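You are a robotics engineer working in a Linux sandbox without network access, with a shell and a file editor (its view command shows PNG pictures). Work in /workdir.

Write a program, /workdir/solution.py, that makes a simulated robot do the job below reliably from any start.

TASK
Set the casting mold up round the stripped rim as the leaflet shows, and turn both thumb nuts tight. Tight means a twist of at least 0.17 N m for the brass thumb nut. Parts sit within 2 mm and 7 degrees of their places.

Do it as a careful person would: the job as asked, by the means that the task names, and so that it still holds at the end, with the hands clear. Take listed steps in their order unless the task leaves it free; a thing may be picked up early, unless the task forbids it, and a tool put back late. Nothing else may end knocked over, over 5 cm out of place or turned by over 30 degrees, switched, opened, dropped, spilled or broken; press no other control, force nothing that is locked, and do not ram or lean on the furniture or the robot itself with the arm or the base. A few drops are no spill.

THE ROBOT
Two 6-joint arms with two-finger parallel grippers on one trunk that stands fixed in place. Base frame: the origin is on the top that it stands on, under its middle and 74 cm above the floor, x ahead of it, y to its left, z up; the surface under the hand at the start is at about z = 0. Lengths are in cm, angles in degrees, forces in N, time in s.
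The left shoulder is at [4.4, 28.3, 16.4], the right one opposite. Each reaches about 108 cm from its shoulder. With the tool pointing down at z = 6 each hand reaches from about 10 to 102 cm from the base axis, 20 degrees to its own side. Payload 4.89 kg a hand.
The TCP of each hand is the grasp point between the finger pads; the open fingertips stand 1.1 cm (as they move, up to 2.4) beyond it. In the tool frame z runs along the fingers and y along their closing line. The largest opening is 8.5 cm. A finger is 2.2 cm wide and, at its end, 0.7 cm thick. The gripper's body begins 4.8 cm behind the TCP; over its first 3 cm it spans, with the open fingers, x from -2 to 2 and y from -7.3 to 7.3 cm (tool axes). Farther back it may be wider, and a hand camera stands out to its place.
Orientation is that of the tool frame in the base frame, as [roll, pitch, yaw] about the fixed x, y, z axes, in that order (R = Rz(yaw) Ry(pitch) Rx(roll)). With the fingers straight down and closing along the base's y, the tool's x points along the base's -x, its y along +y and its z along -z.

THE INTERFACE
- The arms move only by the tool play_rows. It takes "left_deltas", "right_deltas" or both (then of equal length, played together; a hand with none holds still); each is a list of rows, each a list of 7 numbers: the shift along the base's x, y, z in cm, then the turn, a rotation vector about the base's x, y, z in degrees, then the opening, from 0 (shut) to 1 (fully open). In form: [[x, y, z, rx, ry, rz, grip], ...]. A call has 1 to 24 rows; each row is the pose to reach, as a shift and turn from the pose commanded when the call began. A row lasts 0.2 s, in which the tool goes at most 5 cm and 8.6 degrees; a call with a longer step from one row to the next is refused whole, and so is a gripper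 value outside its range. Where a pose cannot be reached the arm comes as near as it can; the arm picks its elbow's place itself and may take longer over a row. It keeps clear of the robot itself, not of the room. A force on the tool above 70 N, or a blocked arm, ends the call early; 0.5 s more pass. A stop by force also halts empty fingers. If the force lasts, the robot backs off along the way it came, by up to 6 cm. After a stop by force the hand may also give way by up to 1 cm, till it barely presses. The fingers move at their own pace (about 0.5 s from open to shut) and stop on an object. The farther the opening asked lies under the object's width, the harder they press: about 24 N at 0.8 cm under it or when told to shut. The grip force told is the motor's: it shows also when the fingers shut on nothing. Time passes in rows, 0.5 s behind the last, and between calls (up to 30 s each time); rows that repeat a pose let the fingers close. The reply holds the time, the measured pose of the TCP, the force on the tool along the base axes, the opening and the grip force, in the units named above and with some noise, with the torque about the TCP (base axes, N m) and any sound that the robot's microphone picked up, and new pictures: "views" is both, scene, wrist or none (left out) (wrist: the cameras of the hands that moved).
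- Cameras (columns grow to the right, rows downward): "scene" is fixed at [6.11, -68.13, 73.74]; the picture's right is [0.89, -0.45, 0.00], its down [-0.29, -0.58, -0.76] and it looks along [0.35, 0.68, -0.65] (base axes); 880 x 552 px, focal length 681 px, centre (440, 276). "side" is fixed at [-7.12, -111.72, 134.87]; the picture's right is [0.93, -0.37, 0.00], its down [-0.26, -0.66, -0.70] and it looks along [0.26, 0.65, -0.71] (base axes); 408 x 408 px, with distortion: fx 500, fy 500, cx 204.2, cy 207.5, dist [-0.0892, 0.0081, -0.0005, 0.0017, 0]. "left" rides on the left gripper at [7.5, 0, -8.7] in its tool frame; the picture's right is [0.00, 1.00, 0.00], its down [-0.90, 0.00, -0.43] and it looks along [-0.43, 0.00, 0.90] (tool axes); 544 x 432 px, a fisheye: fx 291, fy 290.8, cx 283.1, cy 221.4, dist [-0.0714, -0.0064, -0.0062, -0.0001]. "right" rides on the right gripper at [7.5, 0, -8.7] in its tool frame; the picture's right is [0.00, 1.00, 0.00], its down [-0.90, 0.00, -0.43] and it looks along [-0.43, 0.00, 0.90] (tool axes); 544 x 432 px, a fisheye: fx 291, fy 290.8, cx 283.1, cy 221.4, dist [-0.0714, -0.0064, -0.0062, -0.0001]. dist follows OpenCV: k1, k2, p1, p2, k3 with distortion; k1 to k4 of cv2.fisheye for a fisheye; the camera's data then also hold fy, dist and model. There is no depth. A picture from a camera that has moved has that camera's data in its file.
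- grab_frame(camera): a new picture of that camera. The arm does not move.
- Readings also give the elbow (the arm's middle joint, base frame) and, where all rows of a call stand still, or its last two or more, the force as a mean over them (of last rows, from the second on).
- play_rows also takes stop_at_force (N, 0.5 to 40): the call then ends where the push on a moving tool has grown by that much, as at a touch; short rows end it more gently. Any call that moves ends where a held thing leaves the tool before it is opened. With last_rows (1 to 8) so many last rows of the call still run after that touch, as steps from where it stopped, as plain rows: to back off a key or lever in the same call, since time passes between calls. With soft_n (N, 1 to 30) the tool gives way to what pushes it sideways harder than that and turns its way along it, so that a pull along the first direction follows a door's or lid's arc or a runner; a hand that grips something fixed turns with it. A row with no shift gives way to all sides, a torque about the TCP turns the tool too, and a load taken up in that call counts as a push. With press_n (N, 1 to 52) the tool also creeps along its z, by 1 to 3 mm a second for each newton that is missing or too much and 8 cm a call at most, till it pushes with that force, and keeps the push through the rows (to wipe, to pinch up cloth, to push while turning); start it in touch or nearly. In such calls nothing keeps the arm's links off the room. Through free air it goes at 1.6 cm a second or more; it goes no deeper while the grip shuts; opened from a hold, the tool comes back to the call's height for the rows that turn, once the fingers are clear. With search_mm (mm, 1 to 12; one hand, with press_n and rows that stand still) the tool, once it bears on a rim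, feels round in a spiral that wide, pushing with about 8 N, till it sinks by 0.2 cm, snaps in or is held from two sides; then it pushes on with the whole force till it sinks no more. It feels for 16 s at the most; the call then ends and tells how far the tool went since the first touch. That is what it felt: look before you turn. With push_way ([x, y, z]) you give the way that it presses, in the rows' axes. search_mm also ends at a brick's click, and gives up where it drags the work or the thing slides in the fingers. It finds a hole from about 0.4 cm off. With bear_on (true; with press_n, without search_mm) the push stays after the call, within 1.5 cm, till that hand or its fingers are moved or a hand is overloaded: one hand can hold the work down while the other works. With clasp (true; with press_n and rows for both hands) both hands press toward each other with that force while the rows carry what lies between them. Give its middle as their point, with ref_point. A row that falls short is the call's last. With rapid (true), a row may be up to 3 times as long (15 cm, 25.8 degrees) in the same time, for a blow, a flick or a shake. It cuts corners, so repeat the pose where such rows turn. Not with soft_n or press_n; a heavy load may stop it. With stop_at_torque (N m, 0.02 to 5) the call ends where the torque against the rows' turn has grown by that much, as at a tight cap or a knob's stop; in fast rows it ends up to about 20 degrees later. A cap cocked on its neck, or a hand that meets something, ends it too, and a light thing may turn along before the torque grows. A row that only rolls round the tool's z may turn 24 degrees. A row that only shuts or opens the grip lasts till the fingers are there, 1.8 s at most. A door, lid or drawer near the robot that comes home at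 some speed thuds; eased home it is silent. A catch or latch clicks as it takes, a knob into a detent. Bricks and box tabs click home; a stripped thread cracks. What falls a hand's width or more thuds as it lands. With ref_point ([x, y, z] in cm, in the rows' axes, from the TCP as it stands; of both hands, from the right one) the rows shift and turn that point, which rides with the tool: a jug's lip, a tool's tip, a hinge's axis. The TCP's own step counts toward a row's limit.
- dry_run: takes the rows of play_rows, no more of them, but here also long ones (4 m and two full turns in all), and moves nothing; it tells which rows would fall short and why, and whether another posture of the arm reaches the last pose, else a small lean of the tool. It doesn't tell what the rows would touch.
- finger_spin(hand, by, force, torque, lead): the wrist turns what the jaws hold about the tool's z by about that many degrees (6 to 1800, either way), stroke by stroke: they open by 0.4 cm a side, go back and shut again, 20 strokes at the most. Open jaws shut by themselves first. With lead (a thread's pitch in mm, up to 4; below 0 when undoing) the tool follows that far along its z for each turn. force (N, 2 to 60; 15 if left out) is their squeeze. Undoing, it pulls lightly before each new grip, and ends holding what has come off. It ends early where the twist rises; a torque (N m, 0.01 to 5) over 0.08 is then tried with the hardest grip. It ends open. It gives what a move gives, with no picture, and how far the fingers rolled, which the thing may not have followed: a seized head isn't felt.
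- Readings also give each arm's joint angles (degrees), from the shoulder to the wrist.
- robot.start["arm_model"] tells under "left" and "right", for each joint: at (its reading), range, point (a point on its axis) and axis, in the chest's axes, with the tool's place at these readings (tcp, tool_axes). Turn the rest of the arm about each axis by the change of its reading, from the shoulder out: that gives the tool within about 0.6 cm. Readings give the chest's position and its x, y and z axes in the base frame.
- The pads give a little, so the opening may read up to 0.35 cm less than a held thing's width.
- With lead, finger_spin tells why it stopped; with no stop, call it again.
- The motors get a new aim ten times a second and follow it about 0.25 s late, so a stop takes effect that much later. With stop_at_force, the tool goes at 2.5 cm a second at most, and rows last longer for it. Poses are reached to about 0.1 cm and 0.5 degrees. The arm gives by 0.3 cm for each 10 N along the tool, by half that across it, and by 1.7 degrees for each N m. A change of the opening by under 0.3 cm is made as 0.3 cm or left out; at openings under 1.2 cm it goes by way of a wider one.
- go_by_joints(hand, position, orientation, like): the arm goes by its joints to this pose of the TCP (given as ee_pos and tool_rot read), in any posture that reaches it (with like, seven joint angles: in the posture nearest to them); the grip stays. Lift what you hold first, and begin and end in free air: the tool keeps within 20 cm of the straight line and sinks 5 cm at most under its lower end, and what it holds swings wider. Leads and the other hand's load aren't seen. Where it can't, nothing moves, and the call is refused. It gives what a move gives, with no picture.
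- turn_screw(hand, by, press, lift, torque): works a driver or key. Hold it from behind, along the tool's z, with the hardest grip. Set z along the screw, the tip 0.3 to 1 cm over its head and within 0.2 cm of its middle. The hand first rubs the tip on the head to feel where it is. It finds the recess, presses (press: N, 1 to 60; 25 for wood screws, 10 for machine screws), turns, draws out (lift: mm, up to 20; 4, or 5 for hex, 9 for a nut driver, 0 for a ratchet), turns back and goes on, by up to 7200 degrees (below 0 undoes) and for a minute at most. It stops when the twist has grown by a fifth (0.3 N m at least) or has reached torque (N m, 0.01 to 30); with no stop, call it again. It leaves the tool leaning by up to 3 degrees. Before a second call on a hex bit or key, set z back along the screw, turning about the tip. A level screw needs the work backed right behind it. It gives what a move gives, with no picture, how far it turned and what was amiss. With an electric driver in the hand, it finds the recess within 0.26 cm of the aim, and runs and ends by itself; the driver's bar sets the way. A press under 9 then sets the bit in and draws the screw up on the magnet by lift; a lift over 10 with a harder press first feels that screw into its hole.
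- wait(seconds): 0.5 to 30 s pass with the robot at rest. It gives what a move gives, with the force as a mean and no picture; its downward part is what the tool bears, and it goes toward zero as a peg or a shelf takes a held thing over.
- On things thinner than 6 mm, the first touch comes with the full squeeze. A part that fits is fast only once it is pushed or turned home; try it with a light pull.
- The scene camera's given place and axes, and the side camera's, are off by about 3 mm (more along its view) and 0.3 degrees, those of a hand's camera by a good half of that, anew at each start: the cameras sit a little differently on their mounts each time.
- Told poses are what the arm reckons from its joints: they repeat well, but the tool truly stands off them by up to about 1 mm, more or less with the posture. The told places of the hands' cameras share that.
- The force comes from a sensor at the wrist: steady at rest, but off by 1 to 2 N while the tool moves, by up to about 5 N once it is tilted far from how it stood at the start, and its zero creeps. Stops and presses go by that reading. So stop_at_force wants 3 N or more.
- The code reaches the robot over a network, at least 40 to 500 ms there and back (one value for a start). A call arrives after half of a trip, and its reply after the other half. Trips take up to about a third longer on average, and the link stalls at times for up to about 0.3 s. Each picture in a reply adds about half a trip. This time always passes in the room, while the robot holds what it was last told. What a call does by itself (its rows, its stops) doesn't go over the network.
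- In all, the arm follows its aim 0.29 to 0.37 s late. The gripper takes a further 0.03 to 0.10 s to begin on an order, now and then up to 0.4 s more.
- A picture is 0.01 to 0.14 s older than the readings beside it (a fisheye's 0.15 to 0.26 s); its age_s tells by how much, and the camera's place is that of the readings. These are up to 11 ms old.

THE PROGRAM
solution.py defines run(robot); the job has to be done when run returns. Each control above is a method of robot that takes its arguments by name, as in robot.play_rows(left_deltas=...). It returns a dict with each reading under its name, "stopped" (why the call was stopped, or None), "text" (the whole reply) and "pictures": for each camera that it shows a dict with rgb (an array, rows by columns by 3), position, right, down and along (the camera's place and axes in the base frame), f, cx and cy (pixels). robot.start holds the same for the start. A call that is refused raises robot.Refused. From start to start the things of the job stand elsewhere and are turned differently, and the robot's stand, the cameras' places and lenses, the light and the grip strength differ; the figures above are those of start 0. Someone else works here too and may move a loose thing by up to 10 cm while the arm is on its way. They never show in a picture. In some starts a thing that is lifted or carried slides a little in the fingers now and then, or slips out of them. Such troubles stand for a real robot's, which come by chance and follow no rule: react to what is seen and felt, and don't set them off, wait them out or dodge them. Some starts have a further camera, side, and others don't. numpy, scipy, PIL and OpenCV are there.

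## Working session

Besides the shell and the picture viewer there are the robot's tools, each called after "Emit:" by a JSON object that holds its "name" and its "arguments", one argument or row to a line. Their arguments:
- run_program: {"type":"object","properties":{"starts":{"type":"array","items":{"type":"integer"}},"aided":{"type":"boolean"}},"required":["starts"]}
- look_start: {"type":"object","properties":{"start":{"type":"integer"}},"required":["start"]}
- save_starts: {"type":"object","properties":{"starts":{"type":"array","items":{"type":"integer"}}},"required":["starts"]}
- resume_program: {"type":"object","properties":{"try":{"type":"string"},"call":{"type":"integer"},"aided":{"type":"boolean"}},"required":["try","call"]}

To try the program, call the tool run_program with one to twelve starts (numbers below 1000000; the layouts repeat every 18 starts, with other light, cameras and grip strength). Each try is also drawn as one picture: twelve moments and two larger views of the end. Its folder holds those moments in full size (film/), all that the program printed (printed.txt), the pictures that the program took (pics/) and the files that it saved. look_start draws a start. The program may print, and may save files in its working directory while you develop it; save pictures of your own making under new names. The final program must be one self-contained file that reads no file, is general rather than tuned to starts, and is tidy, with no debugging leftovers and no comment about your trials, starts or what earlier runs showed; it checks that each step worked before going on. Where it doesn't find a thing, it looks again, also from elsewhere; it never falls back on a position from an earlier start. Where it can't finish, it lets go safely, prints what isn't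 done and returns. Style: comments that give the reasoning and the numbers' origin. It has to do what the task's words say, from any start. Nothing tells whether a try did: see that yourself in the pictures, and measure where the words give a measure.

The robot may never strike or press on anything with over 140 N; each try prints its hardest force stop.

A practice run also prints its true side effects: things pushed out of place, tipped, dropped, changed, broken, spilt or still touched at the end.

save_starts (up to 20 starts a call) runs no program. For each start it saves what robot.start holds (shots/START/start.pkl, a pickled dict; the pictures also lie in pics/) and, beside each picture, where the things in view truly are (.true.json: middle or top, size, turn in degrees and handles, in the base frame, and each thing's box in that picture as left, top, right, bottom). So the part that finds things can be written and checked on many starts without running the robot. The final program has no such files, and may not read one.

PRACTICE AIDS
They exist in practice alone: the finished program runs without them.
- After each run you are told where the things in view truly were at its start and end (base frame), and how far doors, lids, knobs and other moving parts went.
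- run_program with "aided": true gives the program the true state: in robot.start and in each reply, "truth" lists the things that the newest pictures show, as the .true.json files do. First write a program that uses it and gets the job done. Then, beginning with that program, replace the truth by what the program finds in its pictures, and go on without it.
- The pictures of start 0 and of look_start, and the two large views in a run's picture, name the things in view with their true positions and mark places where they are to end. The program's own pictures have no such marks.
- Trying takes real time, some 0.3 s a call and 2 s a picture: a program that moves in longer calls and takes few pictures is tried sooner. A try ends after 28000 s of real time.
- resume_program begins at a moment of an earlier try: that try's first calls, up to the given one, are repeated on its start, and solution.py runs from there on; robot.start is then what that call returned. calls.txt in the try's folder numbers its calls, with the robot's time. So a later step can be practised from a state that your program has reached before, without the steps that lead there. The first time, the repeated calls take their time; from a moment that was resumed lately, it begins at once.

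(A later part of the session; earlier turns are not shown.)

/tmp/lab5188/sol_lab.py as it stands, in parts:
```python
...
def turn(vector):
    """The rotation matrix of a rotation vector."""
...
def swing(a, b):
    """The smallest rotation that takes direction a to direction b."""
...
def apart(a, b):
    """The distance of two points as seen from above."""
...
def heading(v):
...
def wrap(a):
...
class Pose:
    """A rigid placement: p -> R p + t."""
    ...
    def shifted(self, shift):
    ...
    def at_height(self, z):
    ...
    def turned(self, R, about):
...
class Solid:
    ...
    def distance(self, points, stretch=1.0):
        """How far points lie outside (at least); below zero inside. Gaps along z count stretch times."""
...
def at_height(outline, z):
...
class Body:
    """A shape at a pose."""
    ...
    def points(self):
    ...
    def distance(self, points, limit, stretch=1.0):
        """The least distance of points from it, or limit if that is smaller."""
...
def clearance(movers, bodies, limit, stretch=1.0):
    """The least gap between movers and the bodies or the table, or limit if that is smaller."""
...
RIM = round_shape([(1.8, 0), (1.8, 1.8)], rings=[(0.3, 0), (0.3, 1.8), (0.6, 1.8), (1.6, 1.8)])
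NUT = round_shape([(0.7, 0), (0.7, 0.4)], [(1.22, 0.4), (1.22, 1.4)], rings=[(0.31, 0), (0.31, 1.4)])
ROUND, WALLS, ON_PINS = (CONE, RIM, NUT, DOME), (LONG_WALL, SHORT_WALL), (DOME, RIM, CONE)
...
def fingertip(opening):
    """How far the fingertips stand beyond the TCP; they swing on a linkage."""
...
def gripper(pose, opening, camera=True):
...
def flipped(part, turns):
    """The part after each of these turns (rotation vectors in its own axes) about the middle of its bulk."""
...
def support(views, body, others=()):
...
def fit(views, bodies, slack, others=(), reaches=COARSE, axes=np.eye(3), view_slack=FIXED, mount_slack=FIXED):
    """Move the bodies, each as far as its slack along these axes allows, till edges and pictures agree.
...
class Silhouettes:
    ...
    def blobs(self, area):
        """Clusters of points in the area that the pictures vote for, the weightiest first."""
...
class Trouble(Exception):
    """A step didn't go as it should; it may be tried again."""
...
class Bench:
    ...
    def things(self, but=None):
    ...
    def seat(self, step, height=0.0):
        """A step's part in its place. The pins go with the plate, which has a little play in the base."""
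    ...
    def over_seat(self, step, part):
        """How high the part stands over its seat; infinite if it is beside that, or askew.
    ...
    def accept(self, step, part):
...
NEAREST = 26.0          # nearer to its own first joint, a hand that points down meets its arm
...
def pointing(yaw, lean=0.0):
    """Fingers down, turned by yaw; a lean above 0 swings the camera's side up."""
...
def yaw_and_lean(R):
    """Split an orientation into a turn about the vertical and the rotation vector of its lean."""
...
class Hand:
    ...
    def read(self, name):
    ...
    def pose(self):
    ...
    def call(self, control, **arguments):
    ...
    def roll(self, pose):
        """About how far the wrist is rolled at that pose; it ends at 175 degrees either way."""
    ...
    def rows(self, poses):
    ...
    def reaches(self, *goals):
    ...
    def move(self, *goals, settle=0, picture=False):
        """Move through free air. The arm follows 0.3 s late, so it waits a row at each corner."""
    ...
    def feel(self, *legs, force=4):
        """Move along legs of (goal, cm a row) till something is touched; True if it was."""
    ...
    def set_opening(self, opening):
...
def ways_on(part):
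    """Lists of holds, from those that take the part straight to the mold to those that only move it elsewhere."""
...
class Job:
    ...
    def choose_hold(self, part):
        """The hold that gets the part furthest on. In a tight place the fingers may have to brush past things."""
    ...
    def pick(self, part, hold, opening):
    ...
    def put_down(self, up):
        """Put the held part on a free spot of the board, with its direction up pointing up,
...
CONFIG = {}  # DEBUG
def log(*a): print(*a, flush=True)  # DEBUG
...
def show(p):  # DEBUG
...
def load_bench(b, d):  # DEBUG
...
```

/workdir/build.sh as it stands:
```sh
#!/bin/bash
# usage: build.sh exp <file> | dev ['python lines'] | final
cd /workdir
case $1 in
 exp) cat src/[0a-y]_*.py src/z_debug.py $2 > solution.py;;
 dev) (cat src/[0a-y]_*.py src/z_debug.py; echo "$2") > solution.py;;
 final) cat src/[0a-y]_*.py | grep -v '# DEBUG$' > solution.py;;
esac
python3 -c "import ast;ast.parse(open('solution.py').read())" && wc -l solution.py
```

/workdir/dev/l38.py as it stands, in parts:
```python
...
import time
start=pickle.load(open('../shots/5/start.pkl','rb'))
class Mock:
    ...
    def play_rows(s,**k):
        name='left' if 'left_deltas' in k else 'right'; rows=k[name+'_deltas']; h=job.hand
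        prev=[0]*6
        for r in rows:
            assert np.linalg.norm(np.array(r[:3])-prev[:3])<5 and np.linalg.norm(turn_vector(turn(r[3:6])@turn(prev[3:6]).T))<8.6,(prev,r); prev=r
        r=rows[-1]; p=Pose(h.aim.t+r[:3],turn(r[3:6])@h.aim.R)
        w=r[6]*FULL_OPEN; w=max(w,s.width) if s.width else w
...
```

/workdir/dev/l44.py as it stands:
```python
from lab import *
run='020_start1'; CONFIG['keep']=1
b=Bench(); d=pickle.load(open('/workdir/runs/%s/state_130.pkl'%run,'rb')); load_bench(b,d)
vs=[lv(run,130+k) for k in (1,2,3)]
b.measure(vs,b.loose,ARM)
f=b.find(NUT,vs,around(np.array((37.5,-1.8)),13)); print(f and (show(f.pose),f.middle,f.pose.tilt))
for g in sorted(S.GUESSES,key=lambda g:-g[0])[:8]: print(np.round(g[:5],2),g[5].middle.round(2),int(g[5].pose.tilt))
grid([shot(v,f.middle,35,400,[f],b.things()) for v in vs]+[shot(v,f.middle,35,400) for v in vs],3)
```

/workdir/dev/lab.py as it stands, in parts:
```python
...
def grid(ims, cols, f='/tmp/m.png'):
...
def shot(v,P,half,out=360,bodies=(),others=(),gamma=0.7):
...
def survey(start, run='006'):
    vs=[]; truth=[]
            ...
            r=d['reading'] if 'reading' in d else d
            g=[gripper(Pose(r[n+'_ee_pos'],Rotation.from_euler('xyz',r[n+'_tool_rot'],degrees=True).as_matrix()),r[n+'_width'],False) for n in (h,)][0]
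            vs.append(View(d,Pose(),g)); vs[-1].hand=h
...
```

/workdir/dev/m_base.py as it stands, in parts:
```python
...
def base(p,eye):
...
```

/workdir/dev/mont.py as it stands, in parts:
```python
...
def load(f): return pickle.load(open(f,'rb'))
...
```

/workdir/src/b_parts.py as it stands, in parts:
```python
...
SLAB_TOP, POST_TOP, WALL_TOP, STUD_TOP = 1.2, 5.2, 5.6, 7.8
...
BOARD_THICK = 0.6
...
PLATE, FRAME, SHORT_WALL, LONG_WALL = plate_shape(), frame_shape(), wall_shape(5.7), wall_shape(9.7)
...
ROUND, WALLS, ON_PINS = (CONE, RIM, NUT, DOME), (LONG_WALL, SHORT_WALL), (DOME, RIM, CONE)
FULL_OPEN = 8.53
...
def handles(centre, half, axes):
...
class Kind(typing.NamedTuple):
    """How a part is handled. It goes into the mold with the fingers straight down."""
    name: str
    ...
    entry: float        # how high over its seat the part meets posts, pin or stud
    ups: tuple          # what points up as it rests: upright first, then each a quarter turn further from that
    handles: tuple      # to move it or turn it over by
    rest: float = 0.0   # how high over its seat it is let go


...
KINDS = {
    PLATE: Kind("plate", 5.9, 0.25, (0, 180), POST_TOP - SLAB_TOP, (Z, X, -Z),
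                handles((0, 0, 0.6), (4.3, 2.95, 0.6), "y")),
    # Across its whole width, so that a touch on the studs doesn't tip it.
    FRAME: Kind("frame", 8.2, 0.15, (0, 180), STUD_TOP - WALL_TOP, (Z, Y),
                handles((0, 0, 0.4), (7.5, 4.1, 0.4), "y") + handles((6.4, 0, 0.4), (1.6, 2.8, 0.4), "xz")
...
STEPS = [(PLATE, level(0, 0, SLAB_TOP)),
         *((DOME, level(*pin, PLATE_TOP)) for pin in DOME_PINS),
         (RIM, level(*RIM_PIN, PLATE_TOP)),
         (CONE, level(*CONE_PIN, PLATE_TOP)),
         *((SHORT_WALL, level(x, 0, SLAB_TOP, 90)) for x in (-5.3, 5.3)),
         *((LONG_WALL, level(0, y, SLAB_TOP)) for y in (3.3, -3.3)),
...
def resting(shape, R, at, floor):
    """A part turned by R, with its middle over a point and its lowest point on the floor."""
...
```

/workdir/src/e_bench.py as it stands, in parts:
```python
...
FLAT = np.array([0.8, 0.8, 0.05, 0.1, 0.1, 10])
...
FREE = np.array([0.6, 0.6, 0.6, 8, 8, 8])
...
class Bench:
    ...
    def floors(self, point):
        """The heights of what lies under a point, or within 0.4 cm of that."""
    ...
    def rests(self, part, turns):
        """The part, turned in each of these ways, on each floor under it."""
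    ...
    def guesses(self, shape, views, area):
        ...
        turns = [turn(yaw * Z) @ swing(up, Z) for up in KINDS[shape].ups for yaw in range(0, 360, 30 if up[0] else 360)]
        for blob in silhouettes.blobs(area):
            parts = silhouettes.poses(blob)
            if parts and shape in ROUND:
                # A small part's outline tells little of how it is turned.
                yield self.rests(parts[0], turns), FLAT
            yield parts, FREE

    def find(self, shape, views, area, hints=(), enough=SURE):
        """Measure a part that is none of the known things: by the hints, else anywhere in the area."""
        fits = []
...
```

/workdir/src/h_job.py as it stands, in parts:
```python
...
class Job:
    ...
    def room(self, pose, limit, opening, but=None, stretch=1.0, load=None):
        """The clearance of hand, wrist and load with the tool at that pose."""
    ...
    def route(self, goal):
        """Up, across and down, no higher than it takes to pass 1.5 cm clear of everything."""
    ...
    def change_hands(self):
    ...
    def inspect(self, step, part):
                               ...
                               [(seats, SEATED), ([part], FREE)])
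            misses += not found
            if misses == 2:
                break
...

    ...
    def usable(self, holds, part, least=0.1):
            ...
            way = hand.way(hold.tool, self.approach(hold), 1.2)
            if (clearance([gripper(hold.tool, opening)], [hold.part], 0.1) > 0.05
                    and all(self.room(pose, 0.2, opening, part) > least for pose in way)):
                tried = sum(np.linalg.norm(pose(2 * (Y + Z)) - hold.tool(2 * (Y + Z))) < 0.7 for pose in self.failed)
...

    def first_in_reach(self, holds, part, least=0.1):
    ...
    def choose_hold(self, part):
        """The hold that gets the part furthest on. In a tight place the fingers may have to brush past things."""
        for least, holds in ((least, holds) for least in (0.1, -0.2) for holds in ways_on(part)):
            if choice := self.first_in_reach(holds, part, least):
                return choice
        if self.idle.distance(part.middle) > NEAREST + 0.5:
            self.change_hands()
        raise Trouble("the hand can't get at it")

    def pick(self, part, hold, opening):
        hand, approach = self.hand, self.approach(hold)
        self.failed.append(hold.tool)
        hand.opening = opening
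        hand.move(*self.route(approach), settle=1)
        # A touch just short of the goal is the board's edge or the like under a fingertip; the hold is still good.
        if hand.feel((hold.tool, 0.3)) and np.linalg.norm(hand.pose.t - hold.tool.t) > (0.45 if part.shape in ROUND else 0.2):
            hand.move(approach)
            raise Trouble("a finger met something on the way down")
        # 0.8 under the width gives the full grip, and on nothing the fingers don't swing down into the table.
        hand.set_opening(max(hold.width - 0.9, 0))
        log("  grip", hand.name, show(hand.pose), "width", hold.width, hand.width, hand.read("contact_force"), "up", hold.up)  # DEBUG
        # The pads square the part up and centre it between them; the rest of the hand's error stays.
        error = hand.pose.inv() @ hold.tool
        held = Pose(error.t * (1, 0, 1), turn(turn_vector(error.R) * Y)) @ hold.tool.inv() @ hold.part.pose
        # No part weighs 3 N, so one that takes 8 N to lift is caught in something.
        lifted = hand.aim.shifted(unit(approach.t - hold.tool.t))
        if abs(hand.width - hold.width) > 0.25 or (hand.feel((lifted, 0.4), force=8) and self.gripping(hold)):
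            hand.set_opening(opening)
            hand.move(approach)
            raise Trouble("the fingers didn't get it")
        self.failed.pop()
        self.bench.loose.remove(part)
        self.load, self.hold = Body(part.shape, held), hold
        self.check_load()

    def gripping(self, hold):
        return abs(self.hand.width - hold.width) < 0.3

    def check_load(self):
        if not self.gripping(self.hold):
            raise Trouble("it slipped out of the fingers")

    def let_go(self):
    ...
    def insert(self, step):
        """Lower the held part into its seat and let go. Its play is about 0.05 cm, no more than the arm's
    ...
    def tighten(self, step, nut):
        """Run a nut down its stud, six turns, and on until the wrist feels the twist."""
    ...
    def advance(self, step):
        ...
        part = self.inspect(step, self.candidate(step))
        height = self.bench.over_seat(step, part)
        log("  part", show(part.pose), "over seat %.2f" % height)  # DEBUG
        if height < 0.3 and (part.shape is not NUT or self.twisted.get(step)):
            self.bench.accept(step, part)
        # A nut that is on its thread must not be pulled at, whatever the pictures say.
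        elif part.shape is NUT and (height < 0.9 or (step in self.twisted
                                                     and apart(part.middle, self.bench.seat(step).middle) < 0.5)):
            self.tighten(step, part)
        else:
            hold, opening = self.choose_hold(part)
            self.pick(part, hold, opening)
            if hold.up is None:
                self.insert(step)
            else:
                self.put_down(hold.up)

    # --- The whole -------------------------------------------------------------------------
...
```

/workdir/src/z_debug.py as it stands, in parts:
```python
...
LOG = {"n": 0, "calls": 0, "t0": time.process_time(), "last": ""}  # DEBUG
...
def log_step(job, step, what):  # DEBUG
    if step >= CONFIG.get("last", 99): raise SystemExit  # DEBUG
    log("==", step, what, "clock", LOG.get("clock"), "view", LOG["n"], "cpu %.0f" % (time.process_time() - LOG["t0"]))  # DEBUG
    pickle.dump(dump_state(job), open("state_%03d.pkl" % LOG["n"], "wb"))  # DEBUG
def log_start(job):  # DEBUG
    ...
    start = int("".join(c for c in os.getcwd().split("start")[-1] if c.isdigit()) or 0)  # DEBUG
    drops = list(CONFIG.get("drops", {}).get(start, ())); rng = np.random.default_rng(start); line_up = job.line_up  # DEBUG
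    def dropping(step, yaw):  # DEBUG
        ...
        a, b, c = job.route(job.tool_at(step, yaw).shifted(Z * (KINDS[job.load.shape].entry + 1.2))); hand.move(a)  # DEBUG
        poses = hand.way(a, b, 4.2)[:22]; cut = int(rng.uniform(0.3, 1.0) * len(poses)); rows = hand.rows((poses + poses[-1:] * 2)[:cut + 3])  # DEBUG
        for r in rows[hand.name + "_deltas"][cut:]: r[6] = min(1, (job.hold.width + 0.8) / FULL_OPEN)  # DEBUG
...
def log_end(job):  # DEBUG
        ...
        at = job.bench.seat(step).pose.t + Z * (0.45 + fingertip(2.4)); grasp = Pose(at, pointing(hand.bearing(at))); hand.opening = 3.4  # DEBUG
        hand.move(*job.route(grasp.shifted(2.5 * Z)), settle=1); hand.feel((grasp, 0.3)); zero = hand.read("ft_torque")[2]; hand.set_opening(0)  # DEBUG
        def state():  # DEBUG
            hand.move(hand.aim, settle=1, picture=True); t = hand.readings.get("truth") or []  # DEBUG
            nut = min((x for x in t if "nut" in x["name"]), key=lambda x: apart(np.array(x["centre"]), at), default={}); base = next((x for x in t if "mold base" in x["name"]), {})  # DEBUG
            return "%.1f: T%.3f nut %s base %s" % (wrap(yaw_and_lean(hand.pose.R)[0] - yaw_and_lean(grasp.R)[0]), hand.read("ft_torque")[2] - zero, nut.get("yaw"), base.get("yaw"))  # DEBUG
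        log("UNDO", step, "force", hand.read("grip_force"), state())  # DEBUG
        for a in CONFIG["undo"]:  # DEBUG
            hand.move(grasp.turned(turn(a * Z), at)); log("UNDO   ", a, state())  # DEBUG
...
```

View /tmp/m.png

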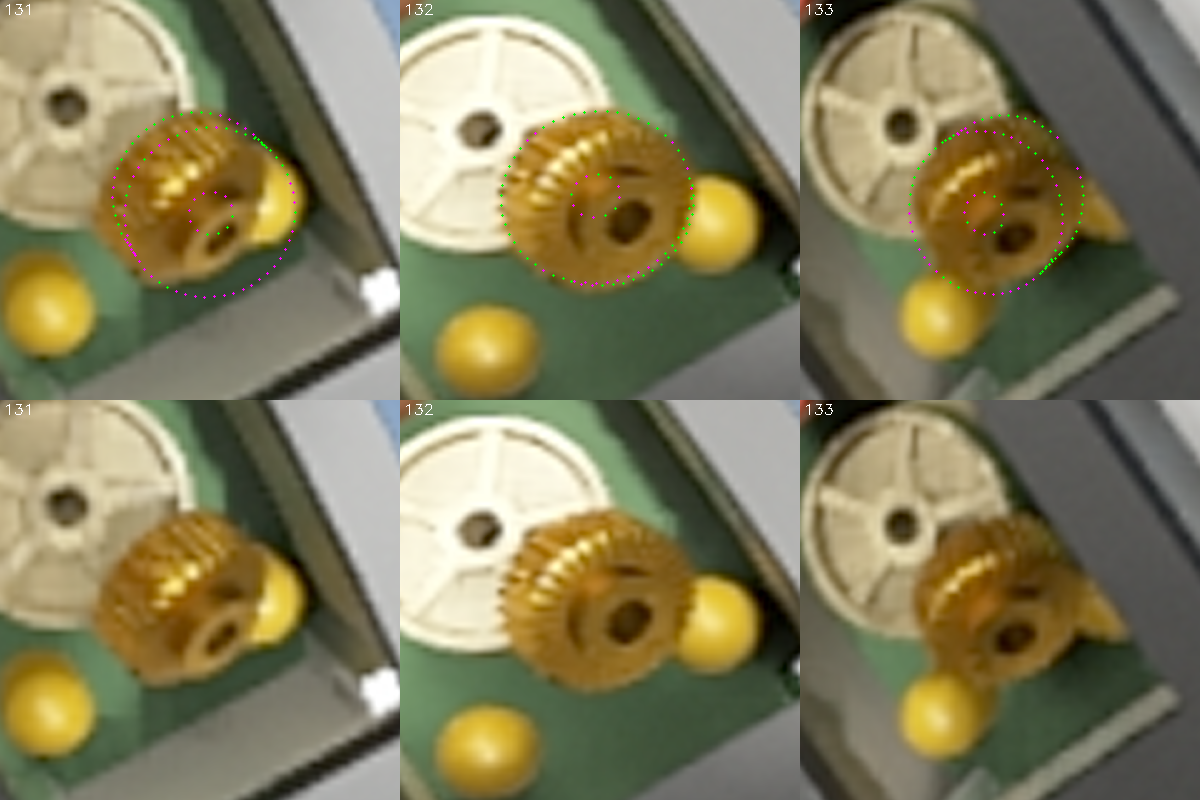

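```bash
cd /workdir; cat > /tmp/ed.py <<'E'
def sub(f,a,b):
    f='/workdir/src/'+f
    s=open(f).read(); assert s.count(a)==1,(f,a,s.count(a)); open(f,'w').write(s.replace(a,b))
E
cp /tmp/ed.py dev/ed.py; cd dev; python3 - <<'E'
from ed import sub
sub('e_bench.py','''            if parts and shape in ROUND:
                # A small part's outline tells little of how it is turned.
                yield self.rests(parts[0], turns), FLAT
            yield parts, FREE
''','''            if parts and shape in ROUND:
                # A small part's outline tells little of how it is turned.
                yield self.rests(parts[0], turns), FLAT
                middle = parts[0].middle
                parts += [Body(shape, Pose(middle - R @ shape.middle, R)) for R in leans]
            yield parts, FREE
''')
sub('e_bench.py','''        for blob in silhouettes.blobs(area):
''','''        leans = [turn(yaw * Z) @ turn(40 * Y) for yaw in range(0, 360, 45)]
        for blob in silhouettes.blobs(area):
''')
E
python3 l44.py; cat l32.py | head -40; cat l33.py
```

```text
  base 131 (38.35 -4.04 0.53 | -0.1 -0.0 -90.0) 0.76
  find 131 NUT guesses 176 ['1.13/0.54 t0', '1.13/0.53 t0', '1.11/0.53 t0']
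('(37.51 -1.81 4.67 | -0.0 0.0 51.9)', array([37.50817906, -1.8148269 ,  5.37287449]), np.float64(0.0029586909912006766))
[1.13 0.54 0.93 0.   1.  ] [37.51 -1.81  5.37] 0
[1.13 0.53 0.94 0.   1.  ] [37.51 -1.81  5.38] 0
[1.11 0.54 0.94 1.   1.  ] [37.36 -1.89  4.14] 90
[1.11 0.53 0.9  0.   1.  ] [37.51 -1.82  5.37] 0
[1.09 0.5  0.93 0.   1.  ] [37.57 -1.87  5.  ] 0
[1.09 0.54 0.91 1.   1.  ] [37.31 -1.8   4.1 ] 89
[1.08 0.53 0.9  1.   1.  ] [37.7  -1.82  4.11] 90
[1.07 0.53 0.88 1.   1.  ] [37.68 -1.85  4.03] 179
from lab import *
import time
CASES=[('016_start2',40,SHORT_WALL,(34.3,9.7,2.8)),('016_start2',47,LONG_WALL,(40.2,7.3,1.6)),('016_start2',54,SHORT_WALL,(28.3,-11.8,.9)),('016_start2',70,FRAME,(39.4,-11.6,5.4)),
('016_start4',20,DOME,(40.2,-2,3.7)),('016_start4',27,DOME,(31.2,4,1.3)),('016_start4',34,RIM,(23.9,-11,2.3)),('016_start4',41,CONE,(26.8,-7.7,2.2)),('016_start4',48,NUT,(37,1.9,3.1)),('016_start4',55,NUT,(36.6,-2.8,3.7)),
('016_start4',62,SHORT_WALL,(45.5,7.2,2.8)),('016_start4',69,LONG_WALL,(38.3,9.8,2.8)),('016_start4',76,SHORT_WALL,(33.2,-5.6,2.2))]
if __name__=='__main__':
  ims=[]; extra={}
  for run,n,shape,P in CASES:
    b=Bench(); load_bench(b,pickle.load(open('../runs/%s/drop_%d.pkl'%(run,n),'rb')))
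    b.loose+=extra.setdefault(run,[])
    vs=[lv(run,n+k) for k in (1,2,3)]
    t0=time.time(); s=Silhouettes(vs,shape,b.things()); t1=time.time()
    blobs=s.blobs((P[0]-12,P[0]+12,P[1]-12,P[1]+12)); t2=time.time()
    res=[]
    for blob in blobs[:2]:
        for part in s.poses(blob):
            m0=part.middle; fit(vs,[part],[np.array([.6,.6,.6,8,8,8])],b.things())
            res.append((support(vs,part,b.things()).share,s.agreement(part),part,m0))
    res.sort(key=lambda r:-r[0])
    print(run,n,KINDS[shape].name,P,'blobs',[len(x) for x in blobs],'t %.1f %.1f %.1f'%(t1-t0,t2-t1,time.time()-t2))
    for r in res[:3]: print('    %.2f %.2f'%r[:2],r[2].middle.round(2),r[3].round(1),'tilt %.0f'%r[2].pose.tilt)
    extra[run].append(res[0][2]); ims.append(shot(vs[0],P,25+6*shape.size.max(),260,[res[0][2]],b.things()))
  grid(ims,5)
from lab import *
from l32 import CASES
import time
ims=[]; extra={}
def lb(b,d):
    load_bench(b,d); b.placed={k:p for k,(s,p) in enumerate(b.placed)}
for run,n,shape,P in CASES:
    b=Bench(); lb(b,pickle.load(open('../runs/%s/drop_%d.pkl'%(run,n),'rb')))
    b.loose+=extra.setdefault(run,[])
    vs=[lv(run,n+k) for k in (1,2,3)]
    t0=time.time(); GUESSES.clear()
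    part=b.find(shape,vs,around(P,12))
    print(run,n,KINDS[shape].name,P,'->',part and part.middle.round(2),part and 'tilt %.0f'%part.pose.tilt,'t %.1f'%(time.time()-t0),len(GUESSES))
    if shape in ROUND:
        last=None; k=0
        for g in sorted(GUESSES,key=lambda g:-g[0]):
            if last is None or angle(g[5].pose.R[:,2],last.pose.R[:,2])>15:
                print('     merit %.2f share %.2f col %.2f gap %.2f flat %d'%g[:5],g[5].middle.round(2),'tilt %.0f'%g[5].pose.tilt,'head %.0f'%heading(g[5].pose.R[:,2])); last=g[5]; k+=1
                if k>2: break
    if part: extra[run].append(part); ims.append(shot(vs[0],P,15+6*shape.size.max(),260,[part],b.things()))
grid(ims,5)
```

```bash
cd /workdir/dev; cat >> l44.py <<'E'
print('free ones')
for g in [g for g in sorted(S.GUESSES,key=lambda g:-g[0]) if not g[4]][:6]: print(np.round(g[:5],2),g[5].middle.round(2),int(g[5].pose.tilt))
res=[]
for yaw in range(0,360,30):
    R=turn(yaw*Z)@turn(136*Y); p=Body(NUT,Pose(np.array((37.5,-1.7,5.3))-R@NUT.middle,R)); fit(vs,[p],[FREE],b.things(b.leaflet)); res.append((support(vs,p,b.things()).share,yaw,p))
res.sort(key=lambda r:-r[0])
for s,y,p in res[:4]: print(round(s,2),y,p.middle.round(2),p.pose.tilt,heading(p.pose.R[:,2]))
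f=res[0][2]
grid([shot(v,f.middle,35,400,[f],b.things()) for v in vs],3)
E
python3 l44.py | tail -12
```

```text
[1.07 0.53 0.88 1.   1.  ] [37.68 -1.85  4.03] 179
free ones
[1.05 0.6  0.9  0.   0.  ] [37.48 -1.7   5.54] 132
[1.03 0.56 0.95 0.   0.  ] [37.6  -1.95  5.42] 155
[1.03 0.57 0.92 1.   0.  ] [37.61 -1.83  4.94] 27
[1.01 0.54 0.94 1.   0.  ] [37.76 -1.8   4.56] 35
[1.01 0.54 0.94 0.   0.  ] [37.62 -1.84  4.99] 13
[1.   0.54 0.93 0.   0.  ] [37.61 -1.83  5.01] 14
0.57 270 [37.58 -1.73  5.25] 137.35250402492338 -79.78492285738425
0.56 300 [37.5  -1.74  5.54] 139.94460627216574 -68.50198032996983
0.54 0 [37.43 -1.84  5.43] 144.23860627361995 -14.744604137939103
0.53 210 [37.64 -1.81  5.38] 143.02093601229478 -137.43052117731446
```

View /tmp/m.png

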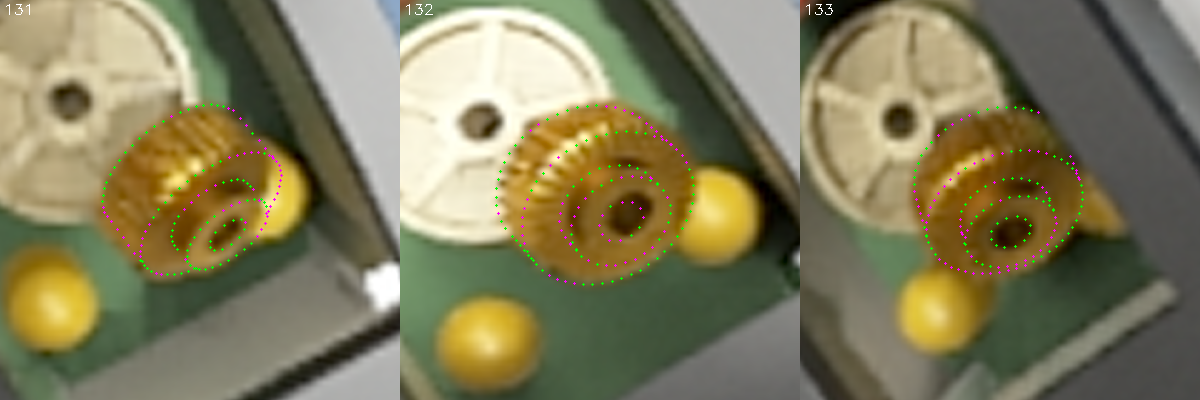

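```bash
cd /workdir/dev; python3 - <<'E'
from ed import sub
sub('e_bench.py','''                middle = parts[0].middle
                parts += [Body(shape, Pose(middle - R @ shape.middle, R)) for R in leans]
''','')
sub('e_bench.py','''        leans = [turn(yaw * Z) @ turn(40 * Y) for yaw in range(0, 360, 45)]
''','')
sub('b_parts.py','''    PLATE: Kind("plate", 5.9, 0.25, (0, 180), POST_TOP - SLAB_TOP, (Z, X, -Z),
                handles((0, 0, 0.6), (4.3, 2.95, 0.6), "y")),
''','''    PLATE: Kind("plate", 5.9, 0.25, (0, 180), POST_TOP - SLAB_TOP, (Z, X, -Z, Y),
                handles((0, 0, 0.6), (4.3, 2.95, 0.6), "y") + handles((0, 0, 0.6), (4.3, 2.95, 0.6), "z")),
''')
sub('b_parts.py','''    ups: tuple          # what points up as it rests: upright first, then each a quarter turn further from that
''','''    ups: tuple          # what points up as it rests: upright first, the others by how many turns lead to that
''')
E
cat > l45.py <<'E'
# planner stress test: flat parts leaning on the mold, any part lying near it
from lab import *
import time
start=pickle.load(open('../shots/5/start.pkl','rb'))
class Mock:
    Refused=KeyError
    def __init__(s): s.start=dict(start); s.n=0; s.width=0
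    def dry_run(s,**k): s.n+=1; return {'text':'ok'}
    def play_rows(s,**k):
        name='left' if 'left_deltas' in k else 'right'; rows=k[name+'_deltas']; h=s.job.hand
        r=rows[-1]; p=Pose(h.aim.t+r[:3],turn(r[3:6])@h.aim.R)
        w=r[6]*FULL_OPEN; w=max(w,s.width) if s.width else w
        return {name+'_ee_pos':p.t,name+'_tool_rot':Rotation.from_matrix(p.R).as_euler('xyz',degrees=True),name+'_width':w,'stopped':None,'text':'','clock':0}
CONFIG['quiet']=1; S.log=lambda *a:0; S.log_call=lambda *a:0
def states(run):
    out={}
    for f in sorted(glob.glob('/workdir/runs/%s/state_*.pkl'%run)):
        d=pickle.load(open(f,'rb'))
        if d['base']: out.setdefault(len(d['placed']),d)
    return out
def gap(part,things): return clearance([part],things,0.3)
def leaning(shape,things,rng,base):
    for _ in range(200):
        # an edge on the board, the part upright on it, then let it fall about that edge
        R0=turn(rng.uniform(0,360)*Z)@[turn(90*X),turn(-90*X),turn(90*Y),turn(-90*Y)][rng.choice(4,p=[.35,.35,.15,.15])]
        if shape in WALLS: R0=turn(rng.uniform(0,360)*Z)@[np.eye(3),turn(90*Y)][rng.choice(2,p=[.7,.3])]
        at=base.middle*(1,1,0)+np.array([rng.uniform(-11,11),rng.uniform(-14,14),0])
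        part=resting(shape,R0,at,BOARD_THICK+0.02)
        if gap(part,things)<0.015: continue
        n=R0[:,1 if shape in WALLS else 2]*rng.choice((-1,1)); axis=np.cross(Z,n); pts=part.points(); low=pts[pts[:,2]<pts[:,2].min()+.01]; pivot=low[np.argmax(low@n)]
        for a in range(2,88,2):
            p=Body(shape,part.pose.turned(turn(a*axis),pivot))
            if gap(p,things)<0.0:
                if a>15: return Body(shape,part.pose.turned(turn((a-1)*axis),pivot))
                break
def lying(shape,things,rng,b):
    for _ in range(200):
        ups=KINDS[shape].ups; up=ups[rng.integers(len(ups))]
        if shape in WALLS: up=Y
        if shape in (PLATE,FRAME): up=Z*rng.choice((-1,1))
        R=turn(rng.uniform(0,360)*Z)@swing(up,Z); at=b.base.middle*(1,1,0)+np.array([rng.uniform(-11,8),rng.uniform(-13,13),0])
        part=resting(shape,R,at,max(b.floors(at))+0.02)
        if len(b.floors(at))==1 and gap(part,things)>0.0 and clearance([part],b.things(b.board),1.5,50)<1.5: return part
if __name__=='__main__':
  mode=sys.argv[1]; rng=np.random.default_rng(1); sts=states('019_start0')
  for step in map(int,sys.argv[2].split(',')):
    res=[]
    for k in range(int(sys.argv[3])):
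        rob=Mock(); job=rob.job=Job(rob); b=job.bench; load_bench(b,sts[step]); shape=STEPS[step][0]
        b.loose.remove(next(p for p in b.loose if p.shape is shape))
        job.hand.aim=Pose((32,0,16),pointing(0)); job.hand.opening=FULL_OPEN; job.change_hands=lambda:0
        part=leaning(shape,b.things(),rng,b.base) if mode=='lean' else lying(shape,b.things(),rng,b)
        if not part: continue
        b.loose.append(part); first=part; chain=''
        for _ in range(5):
            try:
                hold,opening=job.choose_hold(part)
                if hold.up is None: chain+='B'; break
                chain+=str([tuple(u) for u in KINDS[shape].ups].index(tuple(hold.up)))
                rob.width=hold.width; job.pick(part,hold,opening); job.put_down(hold.up); rob.width=0; part=b.loose[-1]; part.pose=part.pose.shifted(0.3*Z)
            except Trouble as e: chain+='!'+str(e)[9:14]; break
        res.append(chain)
        if chain[-1]!='B': print('   fail',chain,first.middle.round(1),show(first.pose),flush=True)
    print(step,KINDS[shape].name,mode,collections.Counter(res).most_common(),flush=True)
E
(timeout 560 python3 l45.py lean 0,5 25 > /tmp/a.txt &  timeout 560 python3 l45.py lean 7,9 25 > /tmp/b.txt; wait); cat /tmp/a.txt /tmp/b.txt
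```

```text
   fail !can't [50.7  9.3  3.3] (51.19 9.38 2.98 | -53.0 0.0 100.9)
   fail !can't [50.7 -2.9  3.1] (50.30 -2.86 3.55 | 135.0 0.0 90.5)
0 plate lean [('10B', 12), ('0B', 5), ('210B', 3), ('B', 3), ("!can't", 2)]
5 short wall lean [('0B', 13), ('10B', 12)]
   fail !can't [50.4  9.3  2.4] (48.91 8.96 0.80 | 45.0 0.0 100.9)
   fail !can't [50.3 -3.2  2.3] (48.69 -3.52 0.81 | 49.0 0.0 99.7)
   fail !can't [31.1  6.7  1.7] (29.20 6.01 0.85 | -67.0 0.0 -71.1)
   fail !can't [ 38.1 -18.6   1.6] (36.14 -17.88 0.86 | -71.0 0.0 -111.1)
   fail !can't [ 46.1 -13.1   2. ] (47.85 -12.39 0.83 | -59.0 0.0 111.2)
   fail !can't [32.7  8.2  1.6] (33.85 9.86 0.85 | 69.0 -0.0 -34.2)
   fail !can't [ 31.4 -10.5   2.1] (30.14 -11.68 0.82 | 53.0 0.0 133.9)
   fail !can't [44.4  2.   2.1] (46.11 2.50 0.82 | 53.0 0.0 -75.0)
   fail !can't [ 30.8 -12.8   1.6] (29.90 -14.66 0.86 | -71.0 0.0 -26.4)
   fail !can't [ 44.5 -14.3   2. ] (43.92 -16.04 0.83 | -59.0 0.0 -19.1)
   fail !can't [ 50.4 -18.3   2.4] (48.96 -17.92 0.78 | 41.0 -0.0 76.1)
   fail !can't [28.8 -8.   1.7] (27.77 -9.76 0.85 | 67.0 0.0 150.9)
   fail !can't [ 34.2 -15.7   1.6] (32.60 -16.90 0.85 | 69.0 0.0 126.5)
7 long wall lean [("!can't", 13), ('210B', 4), ('0B', 4), ('B', 2), ('10B', 2)]
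9 frame lean [('0B', 16), ('B', 9)]
```

```bash
cd /workdir/dev; python3 - <<'E'
from ed import sub
sub('h_job.py','''        for least, holds in ((least, holds) for least in (0.1, -0.2) for holds in ways_on(part)):
            if choice := self.first_in_reach(holds, part, least):
                return choice
        if self.idle.distance(part.middle) > NEAREST + 0.5:
            self.change_hands()
        raise Trouble("the hand can't get at it")
''','''        for least, holds in ((least, holds) for least in (0.1, -0.2) for holds in ways_on(part)):
            if choice := self.first_in_reach(holds, part, least):
                return choice

    def pushes(self, part):
        """Strokes of 4 cm with the shut fingers that take a part into the open: (from, to), the best first."""
        bench, points = self.bench, part.points()
        others = [thing for thing in bench.things(part) if thing is not bench.board]
        lifted = lambda shift: Body(part.shape, part.pose.shifted(shift + 0.15 * Z))

        def merit(way):
            gaps = [clearance([lifted(s * way)], others, 2.0, 20) for s in (0.7, 1.5, 3.3)]
            return gaps[-1] + 5 * min(*gaps, 0) - 0.2 * apart(part.middle + way, bench.base.middle - 10 * X)

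        for way in sorted((turn(yaw * Z) @ X for yaw in range(0, 360, 30)), key=merit)[:-7:-1]:
            # Pushed low and in line with its middle, it neither tips nor swings round.
            for point in sorted(points, key=lambda p: abs(np.cross(p - part.middle, way)[2]) + p[2] + (p @ way) / 2):
                R = min((pointing(heading(way) + side) for side in (90, -90)),
                        key=lambda R: abs(self.hand.roll(Pose(point, R))))
                start = Pose(point - 2 * way + Z * (fingertip(0) - 0.25), R)
                stroke = [start.shifted(s * way) for s in range(6)]
                if (all(clearance([gripper(start.shifted(z * Z), 0)], [part], 0.3) >= 0.3 for z in (0, 2, 4))
                        and all(self.room(pose, 0.2, 0, part, 2.0) >= 0.2 for pose in stroke)):
                    yield start, stroke[-1]
                    break

    def nudge(self, part):
        """Push a part that can't be taken to where it can; one that leans on something then falls flat."""
        hand = self.hand
        for start, end in self.pushes(part):
            over = start.at_height(part.points()[:, 2].max() + 1 + fingertip(0))
            if hand.reaches(over, start, end):
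                log("  nudge", show(start), show(end))  # DEBUG
                hand.opening = 0
                hand.move(*self.route(over), settle=2)
                hand.feel((start, 0.3)) or hand.feel((end, 0.3))
                return hand.move(hand.aim.shifted(0.1 * (start.t - end.t)), hand.aim.at_height(over.t[2]))
        if self.idle.distance(part.middle) > NEAREST + 0.5:
            self.change_hands()
        raise Trouble("the hand can't get at it")
''')
sub('h_job.py','''        height = self.bench.over_seat(step, part)
        log("  part", show(part.pose), "over seat %.2f" % height)  # DEBUG
        if height < 0.3 and (part.shape is not NUT or self.twisted.get(step)):
            self.bench.accept(step, part)
        # A nut that is on its thread must not be pulled at, whatever the pictures say.
        elif part.shape is NUT and (height < 0.9 or (step in self.twisted
                                                     and apart(part.middle, self.bench.seat(step).middle) < 0.5)):
            self.tighten(step, part)
        else:
            hold, opening = self.choose_hold(part)
            self.pick(part, hold, opening)
            if hold.up is None:
                self.insert(step)
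            else:
                self.put_down(hold.up)
''','''        height, twisted = self.bench.over_seat(step, part), self.twisted.get(step)
        log("  part", show(part.pose), "over seat %.2f" % height)  # DEBUG
        if height < 0.3 and (part.shape is not NUT or twisted):
            self.bench.accept(step, part)
        # A nut that was turned and hasn't gone down has missed its thread, and is put on afresh.
        # One that was felt to go tight must not be pulled at, whatever the pictures say.
        elif part.shape is NUT and (height < (0.9 if twisted is None else 0.3)
                                    or (twisted and apart(part.middle, self.bench.seat(step).middle) < 0.5)):
            self.tighten(step, part)
        elif choice := self.choose_hold(part):
            self.twisted.pop(step, None)
            self.pick(part, *choice)
            if self.hold.up is None:
                self.insert(step)
            else:
                self.put_down(self.hold.up)
        else:
            self.nudge(part)
''')
sub('h_job.py','''            misses += not found
''','''            # On its side, the rim hardly shows its faces from above; it keeps the way round that it had.
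            if found and shape is RIM and 60 < found.pose.tilt < 120 and found.pose.R[:, 2] @ part.pose.R[:, 2] < -0.7:
                found, = flipped(found, [180 * X])
            misses += not found
''')
sub('h_job.py','''            if (clearance([gripper(hold.tool, opening)], [hold.part], 0.1) > 0.05
''','''            if (clearance([gripper(hold.tool, hold.width + 0.5)], [hold.part], 0.1) > 0.05
''')
s=open('l45.py').read()
s=s.replace('''                hold,opening=job.choose_hold(part)
''','''                choice=job.choose_hold(part)
                if not choice:
                    t0=time.time(); ps=list(itertools.islice(job.pushes(part),1))
                    if not ps: raise Trouble('123456789stuck')
                    a,e=ps[0]; print('   nudge',part.middle.round(1),show(part.pose),'from',a.t.round(1),'heading %.0f'%heading(e.t-a.t),'t %.1f'%(time.time()-t0)); chain+='N'; break
                hold,opening=choice
''').replace("if chain[-1]!='B'","if chain[-1] not in 'BN'")
open('l45.py','w').write(s)
E
(timeout 560 python3 l45.py lean 0,5 25 > /tmp/a.txt &  timeout 560 python3 l45.py lean 7,9 25 > /tmp/b.txt; wait); cat /tmp/a.txt /tmp/b.txt
```

```text
   nudge [50.7  9.3  3.3] (51.19 9.38 2.98 | -53.0 0.0 100.9) from [52.  16.1  7.5] heading -120 t 1.7
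   nudge [50.7 -2.9  3.1] (50.30 -2.86 3.55 | 135.0 0.0 90.5) from [50.7  4.1  4.4] heading -90 t 2.2
0 plate lean [('10B', 12), ('0B', 5), ('210B', 3), ('B', 3), ('N', 2)]
5 short wall lean [('0B', 13), ('10B', 12)]
   nudge [50.4  9.3  2.4] (48.91 8.96 0.80 | 45.0 0.0 100.9) from [50.1 16.1  4.7] heading -90 t 0.9
   nudge [50.3 -3.2  2.3] (48.69 -3.52 0.81 | 49.0 0.0 99.7) from [50.1  3.6  4.6] heading -90 t 0.8
   nudge [31.1  6.7  1.7] (29.20 6.01 0.85 | -67.0 0.0 -71.1) from [34.8  8.6  4.5] heading -150 t 0.0
   nudge [ 38.1 -18.6   1.6] (36.14 -17.88 0.86 | -71.0 0.0 -111.1) from [ 43.4 -13.8   4.7] heading -150 t 0.1
   nudge [ 46.1 -13.1   2. ] (47.85 -12.39 0.83 | -59.0 0.0 111.2) from [ 46.4 -20.2   4.7] heading 90 t 0.0
   nudge [32.7  8.2  1.6] (33.85 9.86 0.85 | 69.0 -0.0 -34.2) from [27.2  7.2  4.3] heading 30 t 0.1
   nudge [ 31.4 -10.5   2.1] (30.14 -11.68 0.82 | 53.0 0.0 133.9) from [33.5 -7.1  5.4] heading -150 t 0.2
   nudge [44.4  2.   2.1] (46.11 2.50 0.82 | 53.0 0.0 -75.0) from [42.8 -4.9  5.4] heading 60 t 0.1
   nudge [ 30.8 -12.8   1.6] (29.90 -14.66 0.86 | -71.0 0.0 -26.4) from [32.  -8.8  4.4] heading -120 t 0.2
   nudge [ 44.5 -14.3   2. ] (43.92 -16.04 0.83 | -59.0 0.0 -19.1) from [ 37.3 -14.6   3.2] heading 0 t 0.7
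   nudge [ 50.4 -18.3   2.4] (48.96 -17.92 0.78 | 41.0 -0.0 76.1) from [ 48.3 -24.8   3.2] heading 90 t 0.0
   nudge [28.8 -8.   1.7] (27.77 -9.76 0.85 | 67.0 0.0 150.9) from [31.  -4.5  4.5] heading -120 t 0.7
   nudge [ 34.2 -15.7   1.6] (32.60 -16.90 0.85 | 69.0 0.0 126.5) from [ 40.5 -17.8   4.3] heading 180 t 0.1
7 long wall lean [('N', 13), ('210B', 4), ('0B', 4), ('B', 2), ('10B', 2)]
9 frame lean [('0B', 16), ('B', 9)]
```

```bash
cd /workdir/dev; python3 - <<'E'
from ed import sub
sub('h_job.py','''[gripper(hold.tool, hold.width + 0.5)], [hold.part], 0.1)''','''[gripper(hold.tool, hold.width + 0.5)], [part or hold.part], 0.1)''')
E
(timeout 570 python3 l45.py lie 0,1,3,4,5 20 > /tmp/a.txt &  timeout 570 python3 l45.py lie 6,8,9,10 20 > /tmp/b.txt; wait); cat /tmp/a.txt /tmp/b.txt
```

```text
0 plate lie [('10B', 7), ('0B', 6), ('B', 6), ('210B', 1)]
1 dome lie [('10B', 9), ('0B', 6), ('B', 5)]
3 rim lie [('10B', 12), ('B', 7), ('210B', 1)]
   nudge [40.6 -6.7  4.1] (39.00 -6.80 3.79 | -0.0 -80.0 -178.1) from [37.7 -8.1  6.6] heading 30 t 0.2
4 cone lie [('10B', 8), ('0B', 6), ('B', 5), ('N', 1)]
5 short wall lie [('0B', 16), ('10B', 4)]
6 short wall lie [('0B', 15), ('10B', 5)]
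   nudge [30.  -1.5  0.9] (32.16 -1.51 0.87 | 90.0 0.0 -89.2) from [29.9 -8.1  3.3] heading 120 t 1.3
8 long wall lie [('10B', 17), ('210B', 2), ('N', 1)]
9 frame lie [('0B', 12), ('B', 8)]
10 nut lie [('10B', 13), ('B', 5), ('0B', 2)]
```

```bash
cd /workdir/dev; python3 - <<'E'
from ed import sub
sub('z_debug.py','''    if step >= CONFIG.get("last", 99): raise SystemExit  # DEBUG
''','''    if step >= CONFIG.get("last", 99) or LOG.get("clock", 0) > CONFIG.get("limit", 2600): raise Stop  # DEBUG
''')
sub('z_debug.py','''    drops = list(''','''    if start in CONFIG.get("twist", {}): globals()["TWIST"] = CONFIG["twist"][start]  # DEBUG
    drops = list(''')
sub('z_debug.py','''cut = int(rng.uniform(0.3, 1.0) * len(poses))''','''cut = int(rng.uniform(*CONFIG.get("cut", (0.3, 1.0))) * len(poses))''')
sub('z_debug.py','''hand.feel((grasp, 0.3)); zero = hand.read("ft_torque")[2]; hand.set_opening(0)  # DEBUG
''','''hand.feel((grasp, 0.3))  # DEBUG
        def torque(): return np.array([hand.call("wait", seconds=0.5) and hand.read("ft_torque")[2] for _ in range(5)])  # DEBUG
        zero = torque(); log("UNDO zero", zero.round(3)); zero = zero.mean(); hand.set_opening(0)  # DEBUG
''')
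sub('z_debug.py','''            return "%.1f: T%.3f nut %s base %s" % (wrap(yaw_and_lean(hand.pose.R)[0] - yaw_and_lean(grasp.R)[0]), hand.read("ft_torque")[2] - zero, nut''','''            T = torque(); return "%.1f: T%.3f+-%.3f nut %s base %s" % (wrap(yaw_and_lean(hand.pose.R)[0] - yaw_and_lean(grasp.R)[0]), T.mean() - zero, T.std(), nut''')
sub('z_debug.py','''        for a in CONFIG["undo"]:''','''        for a in CONFIG["undo"][step - 10]:''')
s=open('../src/z_debug.py').read()
s+='''class Stop(Exception): pass  # DEBUG
whole_run = run  # DEBUG
def run(robot):  # DEBUG
    try: whole_run(robot)  # DEBUG
    except Stop: print("STOPPED BY DEBUG LIMIT")  # DEBUG
'''
open('../src/z_debug.py','w').write(s)
E
cd ..; ./build.sh dev 'CONFIG["drops"]={26:[0,7], 27:[0,8], 28:[7,8], 29:[3,10]}; CONFIG["cut"]=(0.55,0.9); CONFIG["twist"]={26:0.25,27:0.35,28:0.45,29:0.6}; CONFIG["undo"]=[[-1,-2,-3,-4,-6,-8,-11],[1,2,3,4,6,8,12,18]]; CONFIG["limit"]=1900'; python3 dev/undefined.py
```

```text
1876 solution.py
unused local bulk in flipped 492
unused local power in __init__ 719
unused local colour in matches 754
unused local points in unlike 855
unused local rays in floors 911
unused local floors in rests 985
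unused local alike in guesses 1018
unused local y in find_parts 1055
unused local grip in rows 1172
unused local reach in building_holds 1262
unused local drawback in turning_holds 1274
unused local tip in turning_holds 1274
unused local width in turning_holds 1274
unused local above in look_at 1384
unused local s in load_bench 1824
unused local grip in dropping 1845
unused local c in dropping 1845
unused globals: []
unused methods: []
long lines: [651, 843, 1293, 1569, 1876]
```

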